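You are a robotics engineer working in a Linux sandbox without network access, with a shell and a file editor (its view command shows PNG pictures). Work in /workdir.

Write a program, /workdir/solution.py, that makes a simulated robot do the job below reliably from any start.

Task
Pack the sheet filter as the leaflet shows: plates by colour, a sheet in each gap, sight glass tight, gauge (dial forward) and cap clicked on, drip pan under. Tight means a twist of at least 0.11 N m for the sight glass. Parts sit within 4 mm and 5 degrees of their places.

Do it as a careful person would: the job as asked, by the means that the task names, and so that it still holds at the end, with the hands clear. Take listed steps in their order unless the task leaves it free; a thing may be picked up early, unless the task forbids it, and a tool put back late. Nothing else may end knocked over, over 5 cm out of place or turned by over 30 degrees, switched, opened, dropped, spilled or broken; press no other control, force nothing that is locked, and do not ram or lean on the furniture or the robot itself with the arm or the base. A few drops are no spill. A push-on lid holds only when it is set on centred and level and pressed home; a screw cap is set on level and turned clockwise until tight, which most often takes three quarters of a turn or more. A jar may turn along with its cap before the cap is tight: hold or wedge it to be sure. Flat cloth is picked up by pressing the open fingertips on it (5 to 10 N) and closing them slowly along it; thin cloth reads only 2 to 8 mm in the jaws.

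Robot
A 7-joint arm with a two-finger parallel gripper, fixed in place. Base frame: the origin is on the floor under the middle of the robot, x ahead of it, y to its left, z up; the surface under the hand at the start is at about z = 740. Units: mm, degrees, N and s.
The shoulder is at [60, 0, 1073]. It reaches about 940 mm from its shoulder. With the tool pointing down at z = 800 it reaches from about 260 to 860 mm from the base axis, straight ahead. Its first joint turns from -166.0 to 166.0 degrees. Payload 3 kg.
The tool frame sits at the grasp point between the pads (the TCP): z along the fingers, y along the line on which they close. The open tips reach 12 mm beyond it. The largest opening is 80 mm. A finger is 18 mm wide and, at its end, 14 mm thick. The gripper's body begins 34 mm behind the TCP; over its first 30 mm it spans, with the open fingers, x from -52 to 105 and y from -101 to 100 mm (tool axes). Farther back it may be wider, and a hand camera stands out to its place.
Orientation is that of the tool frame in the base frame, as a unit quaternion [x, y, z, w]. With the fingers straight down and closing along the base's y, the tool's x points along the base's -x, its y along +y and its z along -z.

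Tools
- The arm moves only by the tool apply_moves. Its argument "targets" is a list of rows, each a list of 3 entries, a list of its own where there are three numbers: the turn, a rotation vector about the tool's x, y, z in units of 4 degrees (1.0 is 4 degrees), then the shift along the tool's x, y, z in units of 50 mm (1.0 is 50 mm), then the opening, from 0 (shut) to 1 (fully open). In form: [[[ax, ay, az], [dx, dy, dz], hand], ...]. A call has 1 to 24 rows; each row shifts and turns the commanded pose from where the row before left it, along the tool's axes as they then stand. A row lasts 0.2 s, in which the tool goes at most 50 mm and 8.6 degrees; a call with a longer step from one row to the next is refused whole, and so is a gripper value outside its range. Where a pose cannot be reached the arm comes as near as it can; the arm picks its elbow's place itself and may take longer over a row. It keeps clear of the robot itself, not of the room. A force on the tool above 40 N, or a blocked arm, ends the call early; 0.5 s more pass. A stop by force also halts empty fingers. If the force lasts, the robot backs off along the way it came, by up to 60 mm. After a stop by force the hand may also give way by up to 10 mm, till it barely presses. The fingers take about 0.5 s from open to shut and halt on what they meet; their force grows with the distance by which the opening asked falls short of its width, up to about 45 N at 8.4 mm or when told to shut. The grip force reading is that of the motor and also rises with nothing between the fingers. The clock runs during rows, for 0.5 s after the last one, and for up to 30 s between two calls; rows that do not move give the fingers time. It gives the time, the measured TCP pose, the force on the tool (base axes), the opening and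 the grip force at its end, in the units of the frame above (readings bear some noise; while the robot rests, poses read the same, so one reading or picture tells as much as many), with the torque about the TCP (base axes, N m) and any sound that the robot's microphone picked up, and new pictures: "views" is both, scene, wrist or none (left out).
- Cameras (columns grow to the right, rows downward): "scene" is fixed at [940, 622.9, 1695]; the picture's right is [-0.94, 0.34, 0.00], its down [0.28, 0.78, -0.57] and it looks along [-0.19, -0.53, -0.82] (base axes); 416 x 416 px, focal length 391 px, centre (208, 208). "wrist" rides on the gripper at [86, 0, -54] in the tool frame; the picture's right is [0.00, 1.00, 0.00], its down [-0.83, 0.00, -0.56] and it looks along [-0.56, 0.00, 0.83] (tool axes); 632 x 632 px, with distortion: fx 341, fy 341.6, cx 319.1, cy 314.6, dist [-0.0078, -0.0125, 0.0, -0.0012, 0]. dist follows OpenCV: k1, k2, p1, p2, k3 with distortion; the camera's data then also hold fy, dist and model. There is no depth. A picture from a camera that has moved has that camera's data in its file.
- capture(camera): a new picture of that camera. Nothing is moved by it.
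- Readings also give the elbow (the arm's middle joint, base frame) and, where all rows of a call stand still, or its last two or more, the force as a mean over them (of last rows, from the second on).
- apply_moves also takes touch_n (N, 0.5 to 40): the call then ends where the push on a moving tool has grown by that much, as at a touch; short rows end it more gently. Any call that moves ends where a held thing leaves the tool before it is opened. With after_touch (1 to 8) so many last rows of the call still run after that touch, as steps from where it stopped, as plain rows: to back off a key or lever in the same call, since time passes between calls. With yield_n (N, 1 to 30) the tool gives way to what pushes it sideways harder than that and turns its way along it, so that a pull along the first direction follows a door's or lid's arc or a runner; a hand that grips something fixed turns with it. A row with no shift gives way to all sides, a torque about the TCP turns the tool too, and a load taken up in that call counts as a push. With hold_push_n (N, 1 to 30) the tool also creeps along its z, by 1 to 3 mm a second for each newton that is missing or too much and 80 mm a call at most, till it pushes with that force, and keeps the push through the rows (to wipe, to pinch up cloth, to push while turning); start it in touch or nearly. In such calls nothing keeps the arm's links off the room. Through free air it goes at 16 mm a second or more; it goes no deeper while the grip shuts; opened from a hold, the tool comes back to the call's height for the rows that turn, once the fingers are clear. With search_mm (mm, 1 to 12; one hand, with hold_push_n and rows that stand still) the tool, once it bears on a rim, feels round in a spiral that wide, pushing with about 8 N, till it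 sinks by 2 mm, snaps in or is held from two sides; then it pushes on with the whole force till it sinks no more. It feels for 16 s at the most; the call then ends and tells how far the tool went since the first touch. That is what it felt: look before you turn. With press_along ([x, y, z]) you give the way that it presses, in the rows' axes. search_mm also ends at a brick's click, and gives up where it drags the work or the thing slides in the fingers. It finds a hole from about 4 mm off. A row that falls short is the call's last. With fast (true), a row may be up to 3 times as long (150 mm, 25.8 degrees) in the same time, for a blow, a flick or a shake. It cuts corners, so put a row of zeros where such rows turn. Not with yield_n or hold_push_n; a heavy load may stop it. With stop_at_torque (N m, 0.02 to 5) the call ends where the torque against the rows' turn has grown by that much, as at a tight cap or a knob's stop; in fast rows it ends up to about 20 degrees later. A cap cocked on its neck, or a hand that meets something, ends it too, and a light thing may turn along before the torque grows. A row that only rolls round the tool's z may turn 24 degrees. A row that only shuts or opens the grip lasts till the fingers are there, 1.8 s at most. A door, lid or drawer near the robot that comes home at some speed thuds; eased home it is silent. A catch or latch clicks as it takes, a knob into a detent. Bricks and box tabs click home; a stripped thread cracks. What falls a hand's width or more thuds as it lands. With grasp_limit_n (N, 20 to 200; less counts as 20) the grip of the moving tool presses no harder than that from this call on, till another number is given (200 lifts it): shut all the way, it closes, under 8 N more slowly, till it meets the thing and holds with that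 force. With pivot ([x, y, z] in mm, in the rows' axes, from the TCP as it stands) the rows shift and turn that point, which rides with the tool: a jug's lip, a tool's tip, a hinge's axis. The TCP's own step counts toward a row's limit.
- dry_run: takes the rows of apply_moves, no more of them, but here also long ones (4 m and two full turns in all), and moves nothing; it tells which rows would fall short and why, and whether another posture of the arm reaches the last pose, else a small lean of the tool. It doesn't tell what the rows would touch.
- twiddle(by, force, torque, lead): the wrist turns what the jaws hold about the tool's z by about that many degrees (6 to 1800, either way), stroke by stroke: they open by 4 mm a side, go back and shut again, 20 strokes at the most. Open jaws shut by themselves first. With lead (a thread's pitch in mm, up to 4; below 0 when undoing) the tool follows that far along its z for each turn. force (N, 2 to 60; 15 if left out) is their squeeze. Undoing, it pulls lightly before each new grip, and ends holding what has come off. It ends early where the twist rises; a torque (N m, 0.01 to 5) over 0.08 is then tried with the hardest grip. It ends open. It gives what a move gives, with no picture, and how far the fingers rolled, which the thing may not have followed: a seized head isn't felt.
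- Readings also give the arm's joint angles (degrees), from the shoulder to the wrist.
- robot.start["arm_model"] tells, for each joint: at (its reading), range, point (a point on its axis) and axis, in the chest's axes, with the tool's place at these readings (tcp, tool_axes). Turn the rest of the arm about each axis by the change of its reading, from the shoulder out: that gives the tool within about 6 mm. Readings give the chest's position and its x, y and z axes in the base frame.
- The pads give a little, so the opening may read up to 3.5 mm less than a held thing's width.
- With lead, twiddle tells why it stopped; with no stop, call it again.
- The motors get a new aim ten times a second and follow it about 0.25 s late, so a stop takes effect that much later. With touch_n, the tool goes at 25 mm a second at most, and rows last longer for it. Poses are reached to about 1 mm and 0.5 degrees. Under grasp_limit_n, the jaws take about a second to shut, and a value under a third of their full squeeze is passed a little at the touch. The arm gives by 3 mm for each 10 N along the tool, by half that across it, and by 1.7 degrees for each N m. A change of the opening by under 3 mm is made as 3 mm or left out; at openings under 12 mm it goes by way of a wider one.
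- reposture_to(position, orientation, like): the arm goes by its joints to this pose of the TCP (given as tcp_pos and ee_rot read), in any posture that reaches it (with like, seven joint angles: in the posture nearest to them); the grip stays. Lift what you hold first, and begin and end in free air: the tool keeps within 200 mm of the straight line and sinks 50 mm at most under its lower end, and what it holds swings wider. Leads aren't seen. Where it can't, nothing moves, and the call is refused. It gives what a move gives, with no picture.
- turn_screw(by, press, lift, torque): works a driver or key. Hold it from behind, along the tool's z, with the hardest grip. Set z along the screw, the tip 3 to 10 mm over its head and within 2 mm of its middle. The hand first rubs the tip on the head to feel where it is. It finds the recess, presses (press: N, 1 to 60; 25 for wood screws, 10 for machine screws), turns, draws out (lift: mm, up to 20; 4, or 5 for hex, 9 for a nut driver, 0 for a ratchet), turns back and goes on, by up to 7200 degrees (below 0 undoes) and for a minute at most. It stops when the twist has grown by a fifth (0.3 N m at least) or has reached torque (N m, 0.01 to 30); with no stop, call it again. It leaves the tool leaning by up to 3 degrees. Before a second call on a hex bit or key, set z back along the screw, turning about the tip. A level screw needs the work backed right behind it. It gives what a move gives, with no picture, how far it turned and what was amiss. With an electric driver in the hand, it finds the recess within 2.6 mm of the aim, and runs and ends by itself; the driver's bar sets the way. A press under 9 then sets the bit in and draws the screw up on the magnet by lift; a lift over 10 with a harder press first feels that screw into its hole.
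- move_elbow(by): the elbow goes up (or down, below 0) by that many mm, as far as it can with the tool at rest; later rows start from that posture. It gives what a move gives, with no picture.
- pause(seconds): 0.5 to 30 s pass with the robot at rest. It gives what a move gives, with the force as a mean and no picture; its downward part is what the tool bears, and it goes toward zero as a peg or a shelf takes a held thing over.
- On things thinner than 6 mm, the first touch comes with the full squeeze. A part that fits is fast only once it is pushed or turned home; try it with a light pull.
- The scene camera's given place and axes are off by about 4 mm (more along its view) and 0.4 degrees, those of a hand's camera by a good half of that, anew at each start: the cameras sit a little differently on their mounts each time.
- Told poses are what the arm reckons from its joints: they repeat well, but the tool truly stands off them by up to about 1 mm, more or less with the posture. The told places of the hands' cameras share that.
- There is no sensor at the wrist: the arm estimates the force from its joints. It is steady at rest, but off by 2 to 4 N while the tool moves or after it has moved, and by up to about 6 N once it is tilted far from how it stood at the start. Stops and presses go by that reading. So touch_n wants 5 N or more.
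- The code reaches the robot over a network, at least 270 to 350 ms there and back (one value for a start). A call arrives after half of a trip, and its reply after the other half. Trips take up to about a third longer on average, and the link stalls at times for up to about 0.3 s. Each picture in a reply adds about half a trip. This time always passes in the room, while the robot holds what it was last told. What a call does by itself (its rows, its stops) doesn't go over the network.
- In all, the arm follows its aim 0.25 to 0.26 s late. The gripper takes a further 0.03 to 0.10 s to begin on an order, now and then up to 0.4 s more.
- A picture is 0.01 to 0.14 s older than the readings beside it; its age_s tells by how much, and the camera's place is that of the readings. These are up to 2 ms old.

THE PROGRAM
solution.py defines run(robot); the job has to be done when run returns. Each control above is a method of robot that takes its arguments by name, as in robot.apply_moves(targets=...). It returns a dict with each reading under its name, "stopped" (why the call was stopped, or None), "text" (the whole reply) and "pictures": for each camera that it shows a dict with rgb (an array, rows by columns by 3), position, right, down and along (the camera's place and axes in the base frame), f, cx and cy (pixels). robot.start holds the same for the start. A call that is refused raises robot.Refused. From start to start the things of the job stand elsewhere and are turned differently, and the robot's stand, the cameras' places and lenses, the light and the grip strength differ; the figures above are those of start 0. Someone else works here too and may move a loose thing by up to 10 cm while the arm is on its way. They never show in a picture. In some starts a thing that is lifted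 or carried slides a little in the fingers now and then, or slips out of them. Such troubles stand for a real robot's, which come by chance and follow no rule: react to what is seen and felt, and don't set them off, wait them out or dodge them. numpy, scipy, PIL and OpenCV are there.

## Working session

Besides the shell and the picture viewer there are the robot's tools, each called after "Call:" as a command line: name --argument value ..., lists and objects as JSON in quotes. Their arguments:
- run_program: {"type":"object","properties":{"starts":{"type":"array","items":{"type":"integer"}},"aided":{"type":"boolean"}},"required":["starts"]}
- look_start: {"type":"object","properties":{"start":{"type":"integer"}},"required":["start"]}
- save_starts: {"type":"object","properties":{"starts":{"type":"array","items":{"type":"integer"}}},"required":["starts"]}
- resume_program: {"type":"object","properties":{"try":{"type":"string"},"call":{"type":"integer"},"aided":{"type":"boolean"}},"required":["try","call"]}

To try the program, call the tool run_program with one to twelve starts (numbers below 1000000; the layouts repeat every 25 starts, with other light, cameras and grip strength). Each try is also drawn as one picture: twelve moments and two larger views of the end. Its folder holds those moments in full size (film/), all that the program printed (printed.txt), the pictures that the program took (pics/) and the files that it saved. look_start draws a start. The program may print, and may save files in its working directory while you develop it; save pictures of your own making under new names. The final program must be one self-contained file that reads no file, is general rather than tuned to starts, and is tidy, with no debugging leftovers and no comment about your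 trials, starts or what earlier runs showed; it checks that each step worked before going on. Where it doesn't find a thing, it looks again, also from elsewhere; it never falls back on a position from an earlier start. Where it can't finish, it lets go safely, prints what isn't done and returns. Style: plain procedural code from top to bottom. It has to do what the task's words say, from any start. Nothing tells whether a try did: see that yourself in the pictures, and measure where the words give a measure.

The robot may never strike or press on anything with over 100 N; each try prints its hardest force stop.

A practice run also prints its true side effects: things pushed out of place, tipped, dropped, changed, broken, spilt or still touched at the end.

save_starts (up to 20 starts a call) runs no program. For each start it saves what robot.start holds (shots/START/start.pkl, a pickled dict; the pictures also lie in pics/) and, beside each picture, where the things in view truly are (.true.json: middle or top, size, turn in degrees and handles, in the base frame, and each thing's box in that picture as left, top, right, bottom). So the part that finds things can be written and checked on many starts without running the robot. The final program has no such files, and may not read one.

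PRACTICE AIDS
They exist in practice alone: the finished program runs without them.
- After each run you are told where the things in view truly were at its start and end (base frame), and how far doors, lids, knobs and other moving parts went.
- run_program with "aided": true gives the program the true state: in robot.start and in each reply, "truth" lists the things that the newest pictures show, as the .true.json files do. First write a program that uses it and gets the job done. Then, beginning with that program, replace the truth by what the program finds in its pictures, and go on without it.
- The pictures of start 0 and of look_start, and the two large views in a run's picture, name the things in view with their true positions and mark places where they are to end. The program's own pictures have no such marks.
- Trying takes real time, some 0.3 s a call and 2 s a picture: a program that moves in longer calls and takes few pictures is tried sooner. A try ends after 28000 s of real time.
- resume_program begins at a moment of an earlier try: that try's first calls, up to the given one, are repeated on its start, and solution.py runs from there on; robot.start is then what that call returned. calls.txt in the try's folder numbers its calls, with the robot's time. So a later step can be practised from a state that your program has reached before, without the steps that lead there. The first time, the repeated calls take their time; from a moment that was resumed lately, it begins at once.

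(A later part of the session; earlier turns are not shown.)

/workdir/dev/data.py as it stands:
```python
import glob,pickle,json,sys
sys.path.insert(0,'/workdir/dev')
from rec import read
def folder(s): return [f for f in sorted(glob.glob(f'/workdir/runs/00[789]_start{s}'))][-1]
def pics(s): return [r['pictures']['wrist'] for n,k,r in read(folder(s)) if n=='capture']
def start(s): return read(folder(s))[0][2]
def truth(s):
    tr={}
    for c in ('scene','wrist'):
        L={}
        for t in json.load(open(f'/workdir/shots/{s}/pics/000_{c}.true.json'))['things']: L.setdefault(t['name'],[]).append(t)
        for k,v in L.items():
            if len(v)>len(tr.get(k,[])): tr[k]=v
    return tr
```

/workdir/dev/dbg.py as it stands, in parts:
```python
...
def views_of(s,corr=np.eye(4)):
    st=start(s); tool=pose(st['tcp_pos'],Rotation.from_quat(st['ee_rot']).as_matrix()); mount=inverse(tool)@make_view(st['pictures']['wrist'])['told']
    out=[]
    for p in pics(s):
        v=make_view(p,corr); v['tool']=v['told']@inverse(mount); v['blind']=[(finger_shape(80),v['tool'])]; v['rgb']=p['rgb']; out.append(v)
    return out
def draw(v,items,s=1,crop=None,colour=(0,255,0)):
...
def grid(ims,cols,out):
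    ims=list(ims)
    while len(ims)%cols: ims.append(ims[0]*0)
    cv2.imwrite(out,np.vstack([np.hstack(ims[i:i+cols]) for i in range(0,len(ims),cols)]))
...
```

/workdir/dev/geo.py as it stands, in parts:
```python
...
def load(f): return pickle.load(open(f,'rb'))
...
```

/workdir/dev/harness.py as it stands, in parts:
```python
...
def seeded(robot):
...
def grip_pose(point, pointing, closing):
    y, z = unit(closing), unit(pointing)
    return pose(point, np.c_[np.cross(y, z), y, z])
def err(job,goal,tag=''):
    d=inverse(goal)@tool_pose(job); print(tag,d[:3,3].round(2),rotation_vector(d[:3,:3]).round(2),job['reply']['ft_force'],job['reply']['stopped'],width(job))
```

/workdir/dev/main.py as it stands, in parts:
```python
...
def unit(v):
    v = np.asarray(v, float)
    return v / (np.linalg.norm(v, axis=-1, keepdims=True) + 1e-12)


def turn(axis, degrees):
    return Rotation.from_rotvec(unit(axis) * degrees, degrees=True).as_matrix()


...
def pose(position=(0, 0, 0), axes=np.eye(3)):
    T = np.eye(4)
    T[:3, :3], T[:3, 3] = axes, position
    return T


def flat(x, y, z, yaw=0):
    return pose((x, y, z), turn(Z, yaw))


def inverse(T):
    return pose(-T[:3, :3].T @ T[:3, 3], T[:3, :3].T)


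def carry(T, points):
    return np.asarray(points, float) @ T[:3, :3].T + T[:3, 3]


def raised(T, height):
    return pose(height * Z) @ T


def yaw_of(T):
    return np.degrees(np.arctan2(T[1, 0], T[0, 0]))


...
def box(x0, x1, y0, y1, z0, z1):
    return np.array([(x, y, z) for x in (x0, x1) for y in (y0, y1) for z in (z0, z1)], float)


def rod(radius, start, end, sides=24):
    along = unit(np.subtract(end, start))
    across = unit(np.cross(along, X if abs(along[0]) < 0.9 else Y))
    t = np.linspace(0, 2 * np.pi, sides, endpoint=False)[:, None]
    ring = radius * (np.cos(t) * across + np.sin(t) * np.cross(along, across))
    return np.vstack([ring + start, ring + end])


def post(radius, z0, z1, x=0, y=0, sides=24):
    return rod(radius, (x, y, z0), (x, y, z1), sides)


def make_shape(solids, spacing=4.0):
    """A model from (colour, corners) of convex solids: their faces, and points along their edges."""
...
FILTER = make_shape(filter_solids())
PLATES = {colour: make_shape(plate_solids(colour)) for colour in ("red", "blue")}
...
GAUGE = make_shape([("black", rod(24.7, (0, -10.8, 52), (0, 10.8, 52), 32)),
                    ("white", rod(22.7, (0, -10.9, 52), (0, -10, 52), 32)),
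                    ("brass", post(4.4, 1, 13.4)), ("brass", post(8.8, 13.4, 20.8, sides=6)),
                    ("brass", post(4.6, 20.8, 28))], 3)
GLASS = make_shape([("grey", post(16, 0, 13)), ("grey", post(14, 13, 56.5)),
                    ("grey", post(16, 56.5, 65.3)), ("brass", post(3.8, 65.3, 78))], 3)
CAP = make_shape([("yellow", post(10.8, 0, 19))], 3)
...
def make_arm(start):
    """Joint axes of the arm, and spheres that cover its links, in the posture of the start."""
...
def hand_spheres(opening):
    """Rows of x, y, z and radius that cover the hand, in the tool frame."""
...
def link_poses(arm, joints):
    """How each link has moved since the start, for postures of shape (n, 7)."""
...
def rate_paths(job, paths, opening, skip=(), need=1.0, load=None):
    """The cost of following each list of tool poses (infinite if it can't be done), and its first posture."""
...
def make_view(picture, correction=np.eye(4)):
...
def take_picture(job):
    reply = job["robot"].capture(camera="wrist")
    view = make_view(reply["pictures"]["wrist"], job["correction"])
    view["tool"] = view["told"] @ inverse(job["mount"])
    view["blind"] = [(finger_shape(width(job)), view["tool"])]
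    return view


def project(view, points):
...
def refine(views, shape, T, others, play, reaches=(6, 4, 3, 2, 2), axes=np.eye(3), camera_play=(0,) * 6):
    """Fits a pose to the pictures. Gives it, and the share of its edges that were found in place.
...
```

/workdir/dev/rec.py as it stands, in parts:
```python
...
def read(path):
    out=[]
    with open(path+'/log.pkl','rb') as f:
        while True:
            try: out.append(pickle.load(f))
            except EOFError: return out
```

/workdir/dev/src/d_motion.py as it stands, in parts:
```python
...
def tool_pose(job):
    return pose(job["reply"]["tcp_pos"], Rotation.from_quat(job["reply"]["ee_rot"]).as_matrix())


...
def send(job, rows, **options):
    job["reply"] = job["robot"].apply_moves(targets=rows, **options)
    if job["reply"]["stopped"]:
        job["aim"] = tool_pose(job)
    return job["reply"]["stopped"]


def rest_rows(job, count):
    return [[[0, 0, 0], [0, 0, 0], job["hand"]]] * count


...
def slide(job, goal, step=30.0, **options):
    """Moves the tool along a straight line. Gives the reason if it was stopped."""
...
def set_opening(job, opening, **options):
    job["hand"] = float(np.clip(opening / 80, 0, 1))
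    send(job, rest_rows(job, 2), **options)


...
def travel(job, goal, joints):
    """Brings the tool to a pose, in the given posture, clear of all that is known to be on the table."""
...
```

```bash
cd /workdir; grep -c heard runs/012_start4/log.txt; grep heard runs/012_start4/log.txt | cut -c1-300; cat > /tmp/t.py <<'E'
import sys,time; sys.path.insert(0,'/workdir/dev')
from dbg import *
F=pickle.load(open('dev/frames2.pkl','rb'))
stud=make_shape([("grey", post(10.2, 100, 108.6)), ("grey", post(8.2, 108.6, 123))],1.5); sock=make_shape([("grey", post(11.2, 110, 128.5)), (None, post(6, 127.5, 128.55))],1.5)
ends=make_shape([s for s in FILTER['solids'] if s[0]=='green'])
for s in range(0,25,2):
    T,c=F[s]; V=views_of(s,c); o=[]
    for sh,x in ((stud,114),(sock,-114)):
        T1,q=refine(V,sh,T@flat(x,0,0),[(ends,T)],(5,5,2,0,0,0),(4,3,2,2)); o+=[carry(inverse(T),T1[:3,3]).round(2),round(q,2)]
    print(s,*o)
T,c=F[4]; V=views_of(4,c)
grid([draw(v,[(FILTER,T)],5,(carry(T,(114,0,112)),380)) for v in V[:3]+V[4:5]],4,'view/a.png')
E
python3 /tmp/t.py
```

```text
0
0 [114.54  -0.91   0.33] 0.7 [-114.02    0.12   -0.34] 0.85
2 [114.65  -0.12  -0.92] 0.64 [-1.14e+02 -4.00e-02 -1.30e-01] 0.85
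4 [114.43  -1.12   0.39] 0.66 [-1.1413e+02  4.0000e-02 -5.1000e-01] 0.92
6 [114.44  -0.93   0.3 ] 0.7 [-114.03   -0.     -0.29] 0.89
8 [114.69  -0.52   0.51] 0.69 [-114.18    0.15   -0.31] 0.88
10 [114.55  -1.21   0.29] 0.73 [-1.14e+02  4.00e-02 -3.20e-01] 0.89
12 [114.46  -0.54   0.39] 0.69 [-1.1408e+02  5.0000e-02 -3.7000e-01] 0.91
14 [114.2   -0.81   0.35] 0.68 [-1.1389e+02  2.0000e-02 -2.4000e-01] 0.9
16 [114.15  -0.31   0.95] 0.61 [-1.1397e+02  3.0000e-02 -2.2000e-01] 0.83
18 [114.    -0.52   0.37] 0.66 [-1.1407e+02 -1.0000e-01 -4.7000e-01] 0.88
20 [113.87  -0.77  -0.73] 0.77 [-1.1395e+02  8.0000e-02 -2.1000e-01] 0.85
22 [114.86  -0.34   1.02] 0.61 [-113.98   -0.14   -0.36] 0.85
24 [114.67  -0.94   0.46] 0.67 [-113.96    0.16   -0.14] 0.84
```

View /workdir/view/a.png

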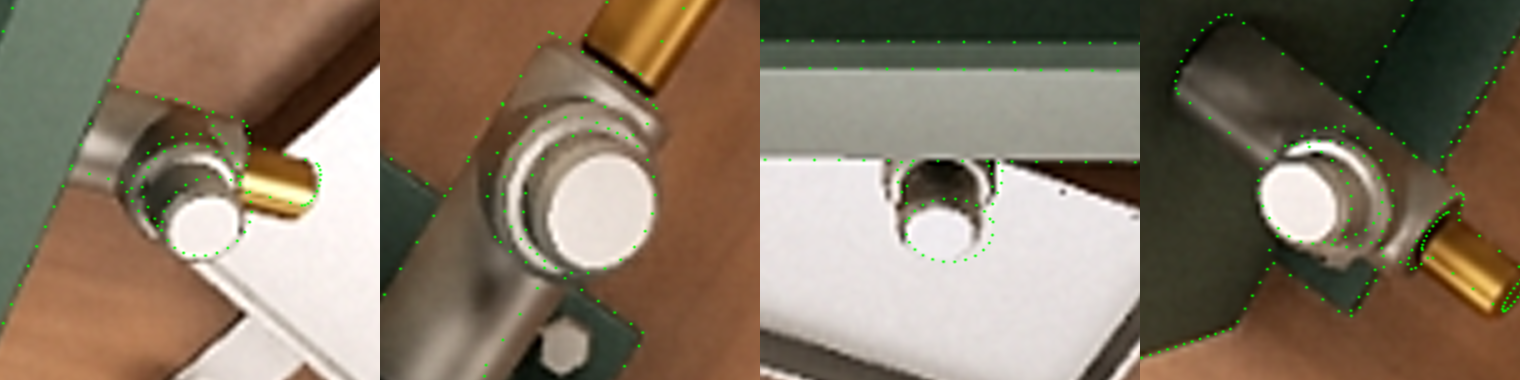

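```bash
cd /workdir; cat > /tmp/t.py <<'E'
import sys,time; sys.path.insert(0,'/workdir/dev')
from dbg import *
np.set_printoptions(suppress=True)
F=pickle.load(open('dev/frames2.pkl','rb'))
ends=make_shape([s for s in FILTER['solids'] if s[0]=='green'])
for r in (6.6,7.0,7.4):
  stud=make_shape([("grey", post(r, 123.5, 124))],1.5); o=[]
  for s in range(0,25):
    T,c=F[s]; V=views_of(s,c)
    T1,q=refine(V,stud,T@flat(114.2,-1,0),[(ends,T)],(9,9,9,0,0,0),(3,2,1.5,1.5)); o+=[np.r_[carry(inverse(T),T1[:3,3]),q]]
  print(r,np.mean(o,0).round(2),np.std(o,0).round(2))
  if r==7: print(np.round(o,1).T)
E
python3 /tmp/t.py
```

```text
6.6 [113.98  -1.85   0.21   0.94] [0.06 0.1  0.19 0.04]
7.0 [114.21  -2.07   0.21   0.88] [0.17 0.19 0.21 0.03]
[[114.3 114.4 114.2 114.4 114.4 114.2 114.5 114.4 114.2 114.4 114.  114.1
  114.5 114.1 114.2 114.3 114.3 114.1 114.1 114.1 114.2 114.1 114.  113.7
  114.3]
 [ -2.1  -2.1  -1.7  -2.   -2.   -2.2  -2.1  -2.1  -2.1  -1.6  -2.   -2.1
   -2.   -2.3  -2.2  -2.2  -2.4  -2.1  -2.3  -2.3  -1.6  -2.1  -2.1  -1.9
   -2.1]
 [  0.2   0.3  -0.1   0.6   0.4  -0.3   0.3   0.3   0.2   0.2   0.7   0.3
    0.4   0.2   0.3   0.   -0.1   0.2   0.3   0.3   0.1   0.4   0.1  -0.1
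    0.3]
 [  0.8   0.9   0.9   0.9   0.8   0.9   0.9   0.8   0.9   0.9   0.9   0.9
    0.9   0.9   0.9   0.8   0.9   0.9   0.9   0.9   0.9   0.9   0.8   0.9
    0.8]]
7.4 [114.77  -2.05  -0.05   0.8 ] [0.38 0.44 0.26 0.03]
```

```bash
cd /workdir; cat > solution.py <<'E'
import sys; sys.path.insert(0,'/workdir/dev')
from harness import *
def run(robot):
    R=robot; r=R.apply_moves(targets=[[[0,0,0],[0,0,0],0]]); R.start=r
    job=seeded(R); job['hand']=0; F=job['things']['filter'][1]; robot=job['robot']; del job['things']['glass']
    goal=F@flat(114,-1.8,112); out=open('o.txt','w')
    def show(t):
        r=job['reply']; p=carry(inverse(goal),r['tcp_pos'])-(0,0,62); tr=[(x['centre'],x['yaw'],x['tilt']) for x in robot.capture(camera='wrist')['truth'] if x['name']=='sight glass']
        print(t,p.round(1),'q7',r['joint angles'][6],r['ft_force'],r['wrist_torque'],r['stopped'] and r['stopped'][:40],r.get('heard',''),r.get('fingers rolled'),r.get('strokes'),tr,file=out,flush=True)
    P=job['aim'].copy(); P[:3,3]=carry(goal,(0,0,62+17)); slide(job,P,5); show('above')
    P[:3,3]=carry(goal,(0,0,62)); slide(job,P.copy(),2,touch_n=7); show('touch')
    for by,t in ((900,.15),(400,.15),(60,.15),(60,.25),(60,.4),(60,.8),(60,1.5),(60,4)):
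        job['reply']=robot.twiddle(by=by,force=15,torque=t,lead=1.6); show((by,t))
    set_opening(job,50); job['aim']=tool_pose(job); slide(job,raised(job['aim'],60),15); take_picture(job)
E
```

```text
(no output)
```

Call:
resume_program --try "011_start4" --call 53 --aided true

```text
start 4: the program ran to its end; ended at 271 s after 24 calls; force stops 0; side effects: none; picture: runs/013_start4/film.png
truly, at the start (base frame, mm): inlet plate middle [460.0, -162.0, 813.0], turned 107.0 degrees; outlet plate middle [431.0, -66.0, 813.0], turned 107.0 degrees; inlet plate middle [446.0, -114.0, 813.0], turned 107.0 degrees; outlet plate middle [417.0, -18.0, 813.0], turned 107.0 degrees; filter sheet middle [771.0, -141.0, 810.0], turned 96.0 degrees; filter sheet middle [767.0, -104.0, 810.0], turned 96.0 degrees; filter sheet middle [763.0, -66.0, 810.0], turned 96.0 degrees; filter sheet middle [759.0, -28.0, 810.0], turned 96.0 degrees; filter sheet middle [754.0, 10.0, 810.0], turned 96.0 degrees; drip pan middle [618.0, 364.0, 755.0], turned 65.0 degrees; pressure gauge middle [647.0, 499.0, 790.0], turned 86.0 degrees; sight glass middle [570.0, 505.0, 787.0], turned 86.0 degrees; vent cap middle [490.0, 527.0, 757.0], turned 29.0 degrees; plate holder middle [439.0, -90.0, 753.0], turned 107.0 degrees; sheet holder middle [763.0, -66.0, 757.0], turned 96.0 degrees
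truly, at the end (base frame, mm): inlet plate middle [589.0, 95.0, 843.0], turned 90.0 degrees; outlet plate middle [431.0, -66.0, 813.0], turned 107.0 degrees; inlet plate middle [446.0, -114.0, 813.0], turned 107.0 degrees; outlet plate middle [417.0, -18.0, 813.0], turned 107.0 degrees; filter sheet middle [589.0, 83.0, 840.0], turned 90.0 degrees; filter sheet middle [767.0, -104.0, 810.0], turned 96.0 degrees; filter sheet middle [763.0, -66.0, 810.0], turned 96.0 degrees; filter sheet middle [759.0, -28.0, 810.0], turned 96.0 degrees; filter sheet middle [754.0, 10.0, 810.0], turned 96.0 degrees; drip pan middle [618.0, 364.0, 755.0], turned 65.0 degrees; pressure gauge middle [588.0, 21.0, 895.0], turned 90.0 degrees; sight glass middle [590.0, 249.0, 891.0], turned -80.0 degrees; vent cap middle [490.0, 527.0, 757.0], turned 29.0 degrees; leaflet middle [353.0, 332.0, 873.0], turned 89.0 degrees; fittings board middle [575.0, 504.0, 752.0], turned 86.0 degrees; oak stave middle [552.0, 631.0, 800.0], turned 90.0 degrees
```

```bash
cd /workdir; ls -d runs/013*; cat runs/013*/o.txt; grep twid runs/013*/log.txt | cut -c1-50,150-500
```

```text
runs/013_start4
above [-0.6 -0.2 17.1] q7 -65.0 [-1.3, 0.7, -0.7] [-0.25, -0.16, -0.04] None  None None [([590.0, 248.0, 908.0], 90.0, 1)]
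touch [-0.5 -0.2 17. ] q7 -65.0 [-1.2, 0.9, -0.8] [-0.26, -0.16, -0.04] None  None None [([590.0, 248.0, 908.0], 90.0, 1)]
(900, 0.15) [ 0.5  0.3 15.3] q7 -59.8 [-0.4, 0.4, 1.4] [0.01, 0.12, -0.04] None  900.0 7 [([590.0, 249.0, 893.0], -91.0, 0)]
(400, 0.15) [ 0.4  0.4 13.9] q7 -64.6 [-1.1, 1.2, 1.2] [-0.11, -0.07, -0.13] the twist at the wrist rose to the torqu  354.0 5 [([590.0, 249.0, 891.0], -74.0, 0)]
(60, 0.15) [-0.   0.3 14. ] q7 -62.6 [-1.6, 0.6, 0.9] [0.01, -0.22, -0.08] the twist at the wrist rose to the torqu  2.0 2 [([590.0, 249.0, 891.0], -76.0, 0)]
(60, 0.25) [ 0.3  0.4 14. ] q7 -54.5 [-0.5, 0.3, 1.3] [-0.03, -0.08, 0.03] the twist at the wrist rose to the torqu  2.0 2 [([590.0, 249.0, 891.0], -80.0, 0)]
(60, 0.4) [ 0.4  0.2 14.1] q7 3.2 [-0.9, -0.4, 1.5] [0.01, -0.12, -0.05] None  60.0 1 [([590.0, 249.0, 891.0], -80.0, 0)]
(60, 0.8) [ 0.2  0.5 13.8] q7 61.1 [-2.6, 1.6, 0.8] [-0.24, -0.23, 0.18] None  60.0 1 [([590.0, 249.0, 891.0], -80.0, 0)]
(60, 1.5) [-0.  -0.3 13.4] q7 59.7 [-1.6, 1.2, -0.3] [-0.19, -0.03, 0.0] None  60.0 2 [([590.0, 249.0, 891.0], -81.0, 0)]
(60, 4) [ 0.4  0.5 13.2] q7 58.7 [-0.7, 0.3, 0.6] [0.05, 0.1, 0.02] None  60.0 2 [([590.0, 249.0, 891.0], -80.0, 0)]
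  [5] 160.2 twidd n0 {'by': 900, 'force': 15, 'tor, 45, -60] mean force: [-0.28, 0.24, 1.38] fingers rolled: 900.0 strokes: 7
  [7] 197.0 twidd n0 {'by': 400, 'force': 15, 'tor 45, -65] mean force: [-1.19, 1.13, 1.15] fingers rolled: 354.0 strokes: 5 stopped: the twist at the wrist rose to the torque asked for
  [9] 209.4 twidd n0 {'by': 60, 'force': 15, 'torq45, -63] mean force: [-1.63, 0.79, 0.94] fingers rolled: 2.0 strokes: 2 stopped: the twist at the wrist rose to the torque asked for
  [11] 222.4 twidd n0 {'by': 60, 'force': 15, 'tor 45, -54] mean force: [-0.43, 0.34, 1.37] fingers rolled: 2.0 strokes: 2 stopped: the twist at the wrist rose to the torque asked for
  [13] 231.3 twidd n0 {'by': 60, 'force': 15, 'tor 45, 3] mean force: [-0.76, -0.33, 1.53] fingers rolled: 60.0 strokes: 1
  [15] 238.4 twidd n0 {'by': 60, 'force': 15, 'tor4, 61] mean force: [-2.66, 1.36, 0.76] fingers rolled: 60.0 strokes: 1
  [17] 252.8 twidd n0 {'by': 60, 'force': 15, 'tor44, 60] mean force: [-1.77, 1.33, -0.16] fingers rolled: 60.0 strokes: 2
  [19] 267.3 twidd n0 {'by': 60, 'force': 15, 'tor, 59] mean force: [-0.67, 0.2, 0.55] fingers rolled: 60.0 strokes: 2
```

```bash
cd /workdir; tail -3 runs/013_start4/calls.txt; cat > solution.py <<'E'
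import sys; sys.path.insert(0,'/workdir/dev')
from harness import *
def run(robot):
    R=robot; r=R.apply_moves(targets=[[[0,0,0],[0,0,0],0.6]]); R.start=r
    job=seeded(R); job['hand']=0.6; F=job['things']['filter'][1]; robot=job['robot']
    job['things']['glass']=(GLASS,F@flat(114,-1.8,112)); job['things']['gauge']=(GAUGE,F@flat(-114,0,116.5)); job['things']['red0']=(PLATES['red'],F@flat(-39,0,40))
    shape,T=job['things'].pop('cap'); goal=F@flat(114,-1.8,178)
    grips=[grip_pose((0,0,14),-Z,turn(Z,a)@X) for a in range(0,360,30)]
    c1,j1=rate_paths(job,[[raised(T,h)@g for h in (50,0,50)] for g in grips],40,need=.2)
    c2,j2=rate_paths(job,[[raised(goal,h)@g for h in (30,0)] for g in grips],40,need=0.2,skip=['glass'])
    k=np.argmin(c1+c2); g=grips[k]
    set_opening(job,40); travel(job,raised(T,50)@g,j1[k]); take_picture(job)
    slide(job,T@g,10); set_opening(job,0); err(job,T@g,'shut')
    slide(job,raised(T,50)@g,15); job['held']=(shape,inverse(g))
    travel(job,raised(goal,30)@g,j2[k]); take_picture(job); job['held']=None
    slide(job,raised(goal,14)@g,5)
    send(job,rest_rows(job,20),hold_push_n=28,search_mm=4); err(job,goal@g,'search'); print(job['reply']['text'][-300:])
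    send(job,rest_rows(job,8),hold_push_n=30); err(job,goal@g,'push')
    take_picture(job); job['aim']=tool_pose(job); slide(job,raised(job['aim'],14),1,touch_n=5); err(job,goal@g,'pull')
    set_opening(job,45); slide(job,raised(goal,60)@g,15); take_picture(job)
    job['things']['cap']=(CAP,goal)
    shape,T=job['things'].pop('pan'); goal=F@flat(0,-21,0)
    grips=[grip_pose((0,-81.2,19),turn(X,a)@-Z,s*X) for a in (15,20,25,30,40) for s in (1,-1)]
    back=lambda T,d,h: T@flat(0,-d,h)
    c1,j1=rate_paths(job,[[T@g@pose(-50*Z),T@g,raised(T,50)@g] for g in grips],40,need=.2)
    c2,j2=rate_paths(job,[[back(goal,d,h)@g for d,h in ((170,50),(170,2),(80,2),(0,0))] for g in grips],30,need=0.2)
    print(c1.round(),c2.round()); k=np.argmin(c1+c2); g=grips[k]
    if np.isinf(c1+c2).all(): return
    set_opening(job,40); travel(job,T@g@pose(-50*Z),j1[k]); take_picture(job)
    slide(job,T@g,10); set_opening(job,0); err(job,T@g,'shut'); take_picture(job)
    slide(job,raised(T,50)@g,15); job['held']=(shape,inverse(g)); take_picture(job)
    travel(job,back(goal,170,50)@g,j2[k]); take_picture(job); job['robot'].capture(camera='scene')
    slide(job,back(goal,170,2)@g,8); err(job,goal@g,'low')
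    slide(job,back(goal,-8,1)@g,5,touch_n=8); err(job,goal@g,'in')
    set_opening(job,30); slide(job,job['aim']@pose(-50*Z),15); take_picture(job)
E
```

```text
75 269.0 s apply_moves
76 270.8 s apply_moves
77 271.1 s capture
```

Call:
resume_program --try "013_start4" --call 76

```text
start 4: the program ran to its end; ended at 302 s after 18 calls; force stops 0; side effects: none; picture: runs/014_start4/film.png
truly, at the start (base frame, mm): inlet plate middle [460.0, -162.0, 813.0], turned 107.0 degrees; outlet plate middle [431.0, -66.0, 813.0], turned 107.0 degrees; inlet plate middle [446.0, -114.0, 813.0], turned 107.0 degrees; outlet plate middle [417.0, -18.0, 813.0], turned 107.0 degrees; filter sheet middle [771.0, -141.0, 810.0], turned 96.0 degrees; filter sheet middle [767.0, -104.0, 810.0], turned 96.0 degrees; filter sheet middle [763.0, -66.0, 810.0], turned 96.0 degrees; filter sheet middle [759.0, -28.0, 810.0], turned 96.0 degrees; filter sheet middle [754.0, 10.0, 810.0], turned 96.0 degrees; drip pan middle [618.0, 364.0, 755.0], turned 65.0 degrees; pressure gauge middle [647.0, 499.0, 790.0], turned 86.0 degrees; sight glass middle [570.0, 505.0, 787.0], turned 86.0 degrees; vent cap middle [490.0, 527.0, 757.0], turned 29.0 degrees; plate holder middle [439.0, -90.0, 753.0], turned 107.0 degrees; sheet holder middle [763.0, -66.0, 757.0], turned 96.0 degrees
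truly, at the end (base frame, mm): inlet plate middle [589.0, 95.0, 843.0], turned 90.0 degrees; outlet plate middle [431.0, -66.0, 813.0], turned 107.0 degrees; inlet plate middle [446.0, -114.0, 813.0], turned 107.0 degrees; outlet plate middle [417.0, -18.0, 813.0], turned 107.0 degrees; filter sheet middle [589.0, 83.0, 840.0], turned 90.0 degrees; filter sheet middle [767.0, -104.0, 810.0], turned 96.0 degrees; filter sheet middle [763.0, -66.0, 810.0], turned 96.0 degrees; filter sheet middle [759.0, -28.0, 810.0], turned 96.0 degrees; filter sheet middle [754.0, 10.0, 810.0], turned 96.0 degrees; drip pan middle [618.0, 364.0, 755.0], turned 65.0 degrees; pressure gauge middle [588.0, 21.0, 895.0], turned 90.0 degrees; sight glass middle [590.0, 249.0, 891.0], turned -80.0 degrees; vent cap middle [590.0, 249.0, 928.0], turned 90.0 degrees; leaflet middle [346.0, 332.0, 873.0], turned 91.0 degrees; fittings board middle [575.0, 504.0, 752.0], turned 86.0 degrees; oak stave middle [552.0, 631.0, 800.0], turned 90.0 degrees
shut [-0.35 -0.19 -0.8 ] [-0.17  0.67 -0.2 ] [0.1, 1.4, 2.5] None 21.3
search [-0.95  0.52 -0.1 ] [0.16 0.16 0.35] [0.0, 2.1, -0.4] stopped in row 20: it sank and bears again, or is held from two sides; the commanded pose is now the measured one 21.1
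f: [190.0, -150.0]
the tool went since the first touch: [-0.4, 0.4, -2.1]
chest position: [-0.2, -0.0, 1073.1]
chest axes: [[1.0, 0.0, 0.0], [0.0, 1.0, 0.0], [0.0, 0.0, 1.0]]
heard: snap
stopped in row 20: it sank and bears again, or is held from two sides; the commanded pose is now the measured one
push [-1.35  0.32  1.  ] [ 0.49 -0.    0.27] [-10.4, -2.7, 29.0] None 21.3
pull [-1.35  0.42  0.9 ] [0.4  0.08 0.35] [-0.9, 1.4, 1.3] stopped in row 2: the force on the tool changed by as much as was asked; the commanded pose now lies on the row's line, as far along as the tool got 21.3
[16. 16. 17. 17. 22. 22. inf inf inf inf] [inf inf inf inf inf inf inf inf inf inf]
```

```bash
cd /workdir; cat > solution.py <<'E'
import sys; sys.path.insert(0,'/workdir/dev')
from harness import *
def run(robot):
    job=seeded(robot); robot=job['robot']; job['floor']=1005; job['things']={}
    v=make_view(robot.start['pictures']['scene']); c=v['eye'][:3,3]; print(c,v['eye'][:3,2])
    for p,z,y in (((650,250,1150),-Z,Y),((650,250,1150),-Z,X),((650,250,1150),-Z,-X),((800,400,1200),unit((1,0,-1)),Y),((600,450,1250),unit((0,1,-.3)),-X),((800,0,1150),-Z,Y),((500,500,1150),-Z,Y),((500,500,1150),-Z,-Y)):
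        P=grip_pose(p,z,y); c,j=rate_paths(job,[[P]],80)
        if np.isfinite(c[0]): travel(job,P,j[0]); robot.capture(camera='scene')
E
```

```text
(no output)
```

Call:
run_program --starts '[0]'

```text
start 0: the program ran to its end; ended at 30 s after 14 calls; force stops 0; side effects: none; picture: runs/015_start0/film.png
truly, at the start (base frame, mm): inlet plate middle [532.0, -252.0, 813.0], turned 98.0 degrees; outlet plate middle [518.0, -153.0, 813.0], turned 98.0 degrees; inlet plate middle [525.0, -203.0, 813.0], turned 98.0 degrees; outlet plate middle [510.0, -104.0, 813.0], turned 98.0 degrees; filter sheet middle [809.0, -257.0, 810.0], turned 77.0 degrees; filter sheet middle [818.0, -220.0, 810.0], turned 77.0 degrees; filter sheet middle [826.0, -183.0, 810.0], turned 77.0 degrees; filter sheet middle [834.0, -146.0, 810.0], turned 77.0 degrees; filter sheet middle [842.0, -109.0, 810.0], turned 77.0 degrees; drip pan middle [791.0, 313.0, 755.0], turned 76.0 degrees; pressure gauge middle [838.0, 453.0, 790.0], turned 76.0 degrees; sight glass middle [775.0, 454.0, 763.0], turned 151.0 degrees; vent cap middle [695.0, 489.0, 757.0], turned 76.0 degrees; leaflet middle [450.0, 321.0, 873.0], turned 92.0 degrees; oak stave middle [652.0, 581.0, 800.0], turned 90.0 degrees
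truly, at the end (base frame, mm): inlet plate middle [532.0, -252.0, 813.0], turned 98.0 degrees; outlet plate middle [518.0, -153.0, 813.0], turned 98.0 degrees; inlet plate middle [525.0, -203.0, 813.0], turned 98.0 degrees; outlet plate middle [510.0, -104.0, 813.0], turned 98.0 degrees; filter sheet middle [809.0, -257.0, 810.0], turned 77.0 degrees; filter sheet middle [818.0, -220.0, 810.0], turned 77.0 degrees; filter sheet middle [826.0, -183.0, 810.0], turned 77.0 degrees; filter sheet middle [834.0, -146.0, 810.0], turned 77.0 degrees; filter sheet middle [842.0, -109.0, 810.0], turned 77.0 degrees; drip pan middle [791.0, 313.0, 755.0], turned 76.0 degrees; pressure gauge middle [838.0, 453.0, 790.0], turned 76.0 degrees; sight glass middle [775.0, 454.0, 763.0], turned 151.0 degrees; vent cap middle [695.0, 489.0, 757.0], turned 76.0 degrees; leaflet middle [450.0, 321.0, 873.0], turned 92.0 degrees; oak stave middle [652.0, 581.0, 800.0], turned 90.0 degrees; oak stave middle [652.0, 623.0, 800.0], turned 90.0 degrees
[ 940.   622.9 1695. ] [-0.19113388 -0.53262192 -0.82448877]
```

```bash
cd /workdir; cat > dev/armov.py <<'E'
import sys,time; sys.path.insert(0,'/workdir/dev')
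from dbg import *
L=read(sys.argv[1]); arm=make_arm(L[0][2]); ims=[]; last=None
for n,k,r in L:
    if n=='capture' and 'scene' in r['pictures']:
        v=make_view(r['pictures']['scene']); s=3; im=cv2.resize(np.ascontiguousarray(r['pictures']['scene']['rgb'][:,:,::-1]),None,fx=s,fy=s,interpolation=cv2.INTER_CUBIC)
        j=np.array([last['joint angles']]); links=link_poses(arm,j)[0]; tool=links[6]@arm['tool']; h=hand_spheres(80)
        C=np.vstack([[carry(links[l],c) for l,c in zip(arm['link'],arm['centre'])],carry(tool,h[:,:3])]); R=np.r_[arm['radius'],h[:,3]]
        m=np.zeros(im.shape[:2],np.uint8)
        for c,rr in zip(C,R):
            d=unit(c-v['eye'][:3,3]); ring=rod(rr,c,c+d,24)[:24]; cv2.fillConvexPoly(m,((project(v,ring)+.5)*s-.5).astype(np.int32),255)
        cv2.drawContours(im,cv2.findContours(m,cv2.RETR_LIST,cv2.CHAIN_APPROX_NONE)[0],-1,(0,255,0),1)
        c=(project(v,carry(tool,(0,0,-130)))+.5)*s; ims.append(cv2.resize(cv2.getRectSubPix(im,(760,760),(float(c[0]),float(c[1]))),(520,520),interpolation=cv2.INTER_AREA))
    elif isinstance(r,dict) and 'joint angles' in r: last=r
grid(ims[:6],3,'view/a.png')
E
python3 dev/armov.py runs/015_start0
```

```text
(no output)
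```

View /workdir/view/a.png

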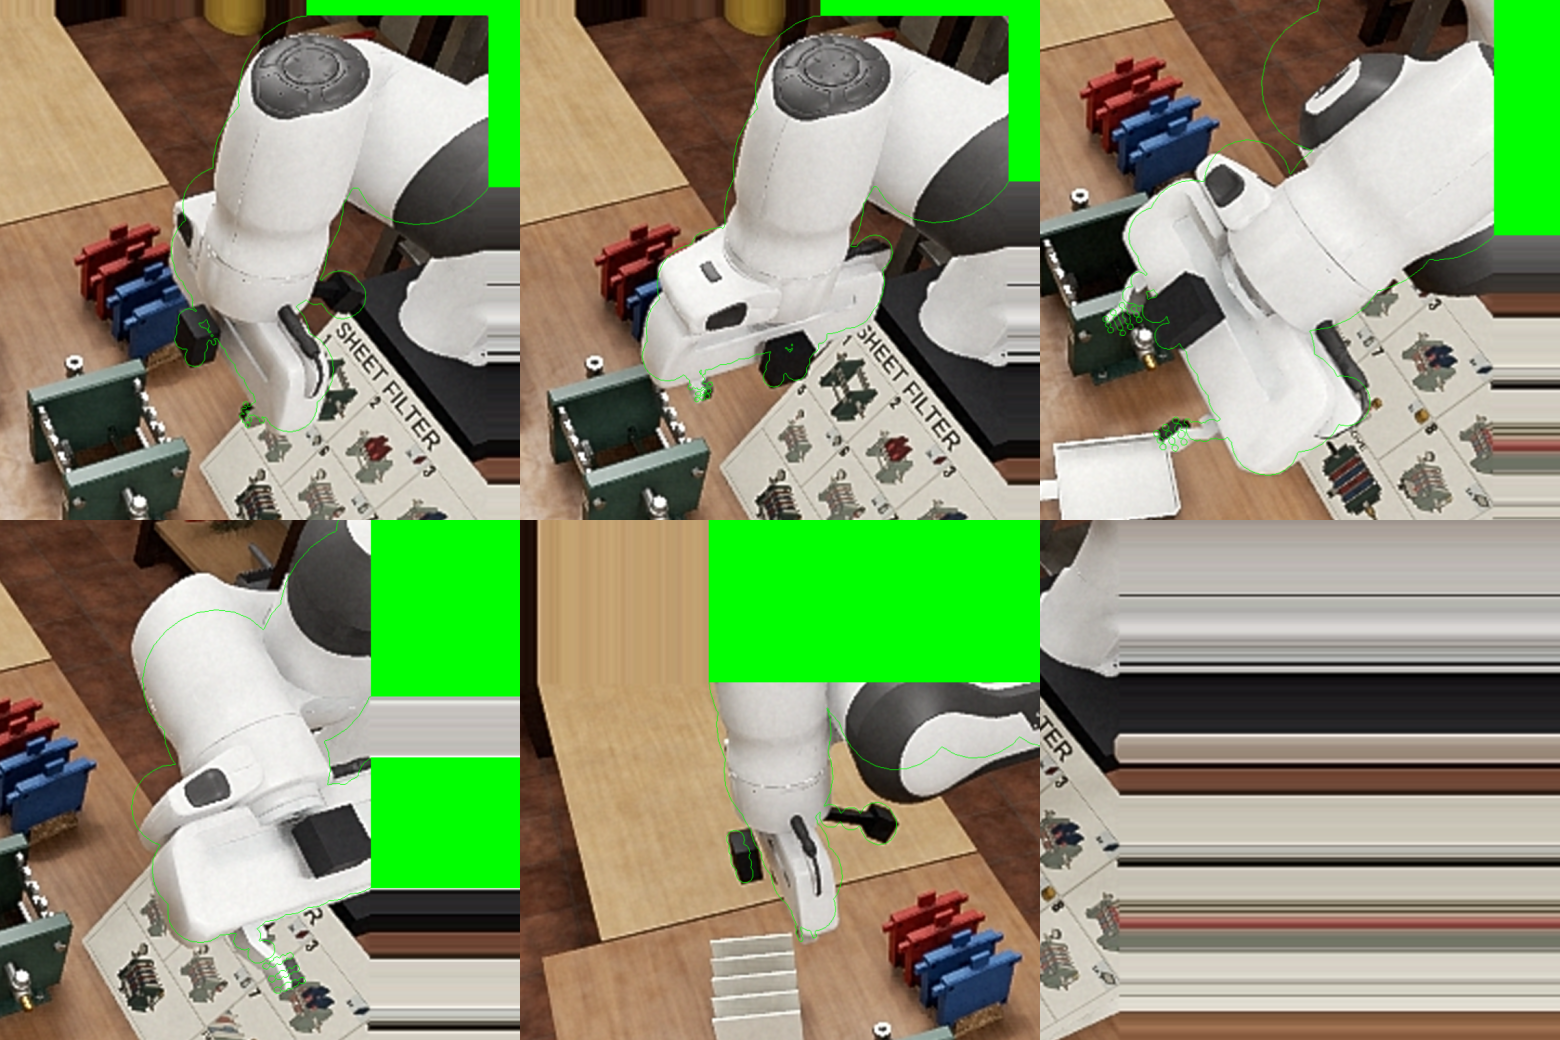

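```bash
cd /workdir; cat > /tmp/t.py <<'E'
import sys,time; sys.path.insert(0,'/workdir/dev')
from dbg import *
np.set_printoptions(suppress=True,precision=2)
F=pickle.load(open('dev/frames2.pkl','rb'))
a=make_arm(start(0)); print(a['axis'][5],a['point'])
for s in range(25):
    tr=truth(s); T=F[s][0]
    print(s,[(carry(inverse(T),t['centre']).round(0),round(t['yaw']-yaw_of(T))) for t in tr.get('leaflet',[])],[(carry(inverse(T),t['centre']).round(0)) for t in tr.get('oak stave',[])][:3],[k for k in tr if k not in('leaflet','oak stave','inlet plate','outlet plate','filter sheet','drip pan','pressure gauge','sight glass','vent cap')])
ims=[]
for s in (1,18,2,20):
    T,c=F[s]; V=views_of(s,c); t=truth(s)['leaflet'][0]; L=flat(*t['centre'][:2],740,t['yaw'])
    sh=make_shape([(None,np.array([(x,y,z) for x in(-210,210) for y,z in((-96.5,0),(96.5,0),(38,265))]))])
    ims+=[cv2.resize(draw(V[i],[(sh,L)]),(400,400),interpolation=cv2.INTER_AREA) for i in (1,2,3,4)]
grid(ims,4,'view/a.png')
E
python3 /tmp/t.py
```

```text
[-0.54  0.84 -0.  ] [[  60.     -0.01 1072.9 ]
 [  60.     -0.01 1072.9 ]
 [  20.99  -25.2  1385.5 ]
 [  89.5    19.18 1397.6 ]
 [ 395.64  217.62 1252.2 ]
 [ 395.64  217.62 1252.2 ]
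 [ 469.55  265.41 1145.3 ]]
0 [(array([236., 239., 133.]), 2)] [array([496.,  37.,  60.])] []
1 [(array([166., 213., 133.]), 4)] [] []
2 [] [] ['sheet holder']
3 [] [] ['plate holder']
4 [] [] ['plate holder', 'sheet holder']
5 [] [] ['plate holder']
6 [] [] ['plate holder']
7 [] [] ['plate holder']
8 [(array([266., 238., 133.]), -1)] [] []
9 [] [] ['fittings board', 'sheet holder']
10 [(array([191., 220., 133.]), 5)] [] ['plate holder', 'sheet holder']
11 [(array([167., 205., 133.]), 1)] [] []
12 [(array([211., 214., 133.]), 2)] [] []
13 [(array([145., 244., 133.]), 1)] [] []
14 [] [] ['plate holder']
15 [(array([194., 233., 133.]), 2)] [array([495.,  36.,  60.])] ['fittings board']
16 [(array([262., 211., 133.]), 0)] [] ['fittings board']
17 [(array([211., 238., 133.]), 1)] [array([496.,  36.,  60.]), array([538.,  36.,  60.])] []
18 [(array([125., 224., 133.]), 0)] [] []
19 [(array([259., 189., 133.]), -1)] [] []
20 [] [] ['sheet holder']
21 [] [] ['plate holder', 'sheet holder']
22 [] [] ['plate holder']
23 [] [] ['sheet holder']
24 [] [] ['plate holder', 'sheet holder']Traceback (most recent call last):
  File "/tmp/t.py", line 11, in <module>
    T,c=F[s]; V=views_of(s,c); t=truth(s)['leaflet'][0]; L=flat(*t['centre'][:2],740,t['yaw'])
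                                 ~~~~~~~~^^^^^^^^^^^
KeyError: 'leaflet'
```

View /workdir/view/a.png

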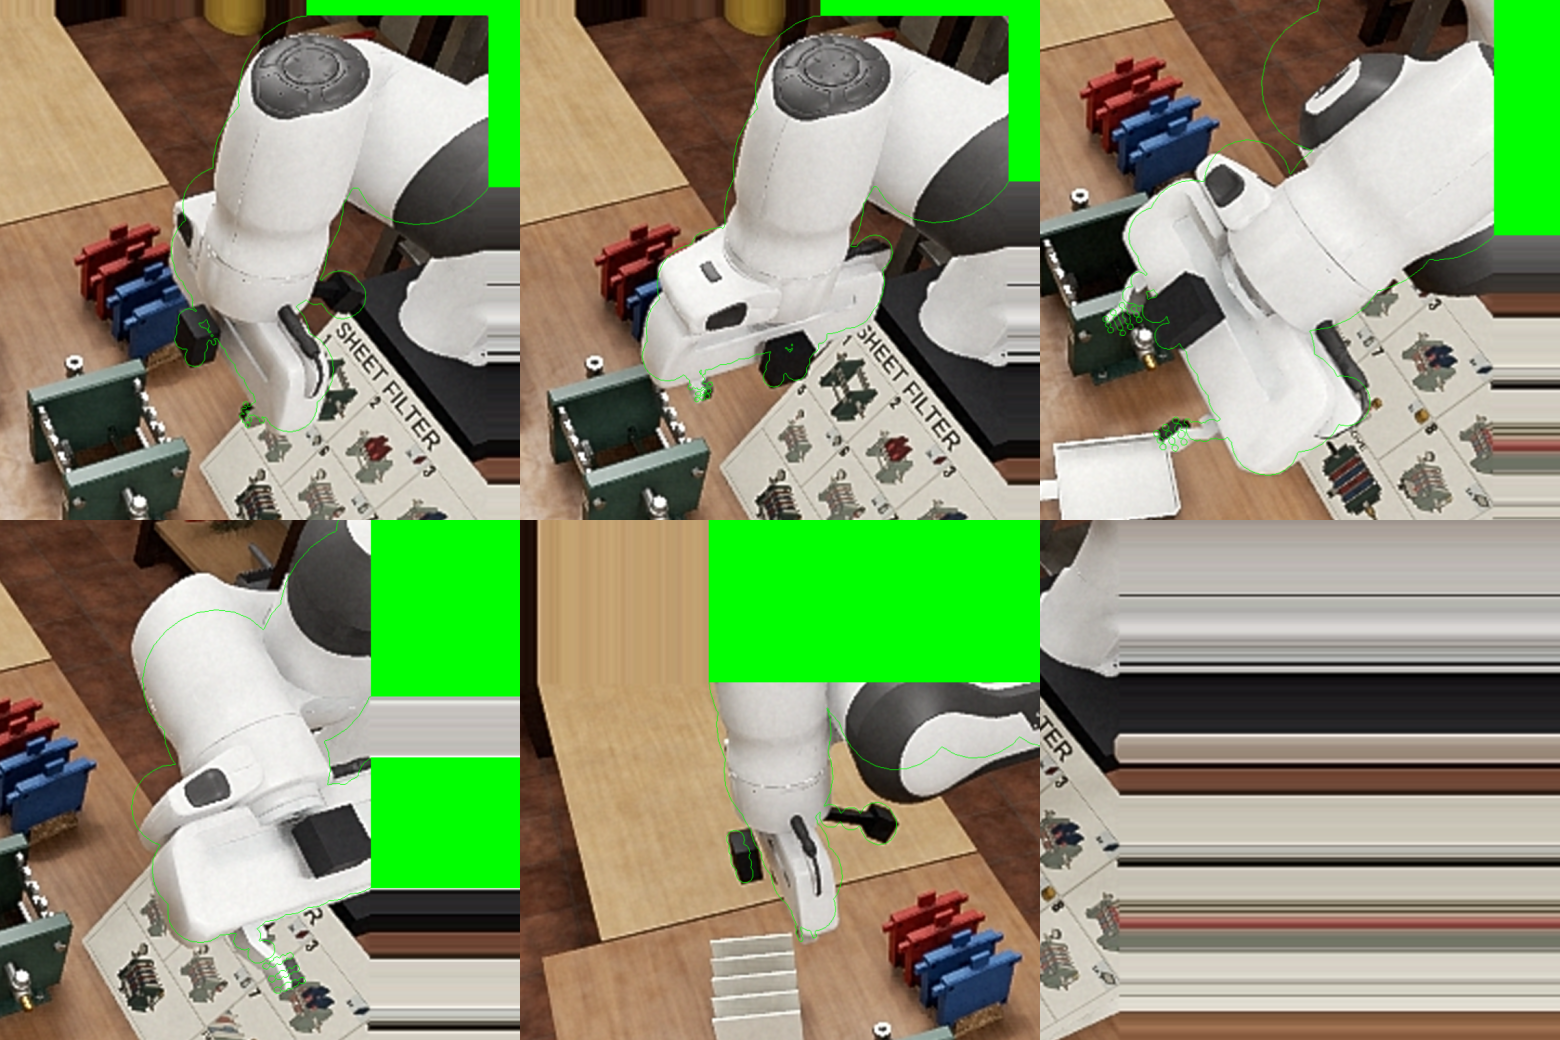

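```bash
cd /workdir; cat > /tmp/t.py <<'E'
import sys,time; sys.path.insert(0,'/workdir/dev')
from dbg import *
F=pickle.load(open('dev/frames2.pkl','rb'))
ims=[]
for s in (1,18,13):
    T,c=F[s]; V=views_of(s,c); t=truth(s)['leaflet'][0]; L=flat(*t['centre'][:2],740,t['yaw'])
    sh=make_shape([(None,np.array([(x,y,z) for x in(-210,210) for y,z in((-96.5,0),(96.5,0),(38,265))]))])
    ims+=[cv2.resize(draw(V[i],[(sh,L)]),(400,400),interpolation=cv2.INTER_AREA) for i in (1,2,3,4)]
grid(ims,4,'view/a.png')
E
python3 /tmp/t.py
```

```text
(no output)
```

View /workdir/view/a.png

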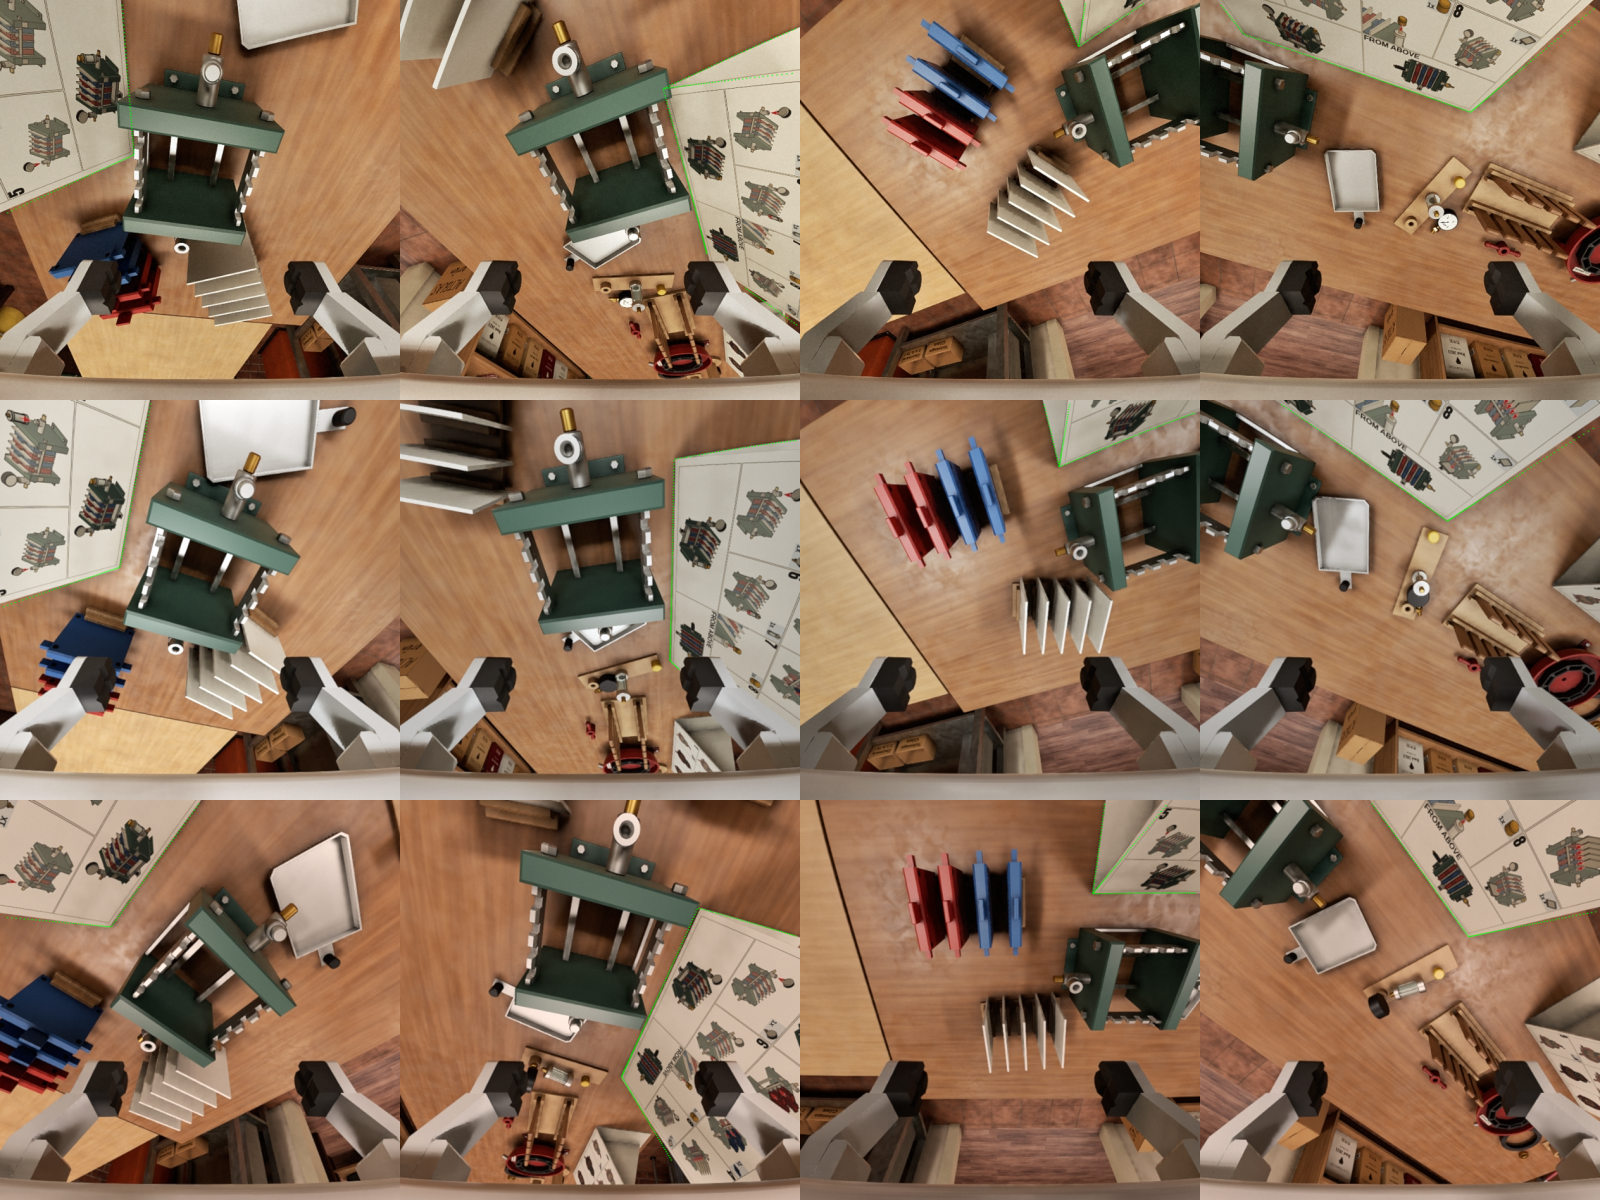

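```bash
cd /workdir; cat > /tmp/t.py <<'E'
import sys,time; sys.path.insert(0,'/workdir/dev')
from dbg import *
F=pickle.load(open('dev/frames2.pkl','rb'))
ims=[]
sh=make_shape([('pale',box(-30,240,-62,62,0,10))]+[('brown',box(x-14,x+14,y-5,y+5,10,110)) for x in range(0,211,42) for y in(-40,40)])
for s in (15,17,0):
    T,c=F[s]; V=views_of(s,c); t=truth(s)['oak stave'][0]; L=flat(*t['centre'][:2],740,t['yaw'])@flat(0,-40,0)
    ims+=[draw(V[i],[(sh,L)],2.2,(carry(L,(70,0,40)),520)) for i in (4,5)]
grid(ims,3,'view/a.png')
E
python3 /tmp/t.py
```

```text
(no output)
```

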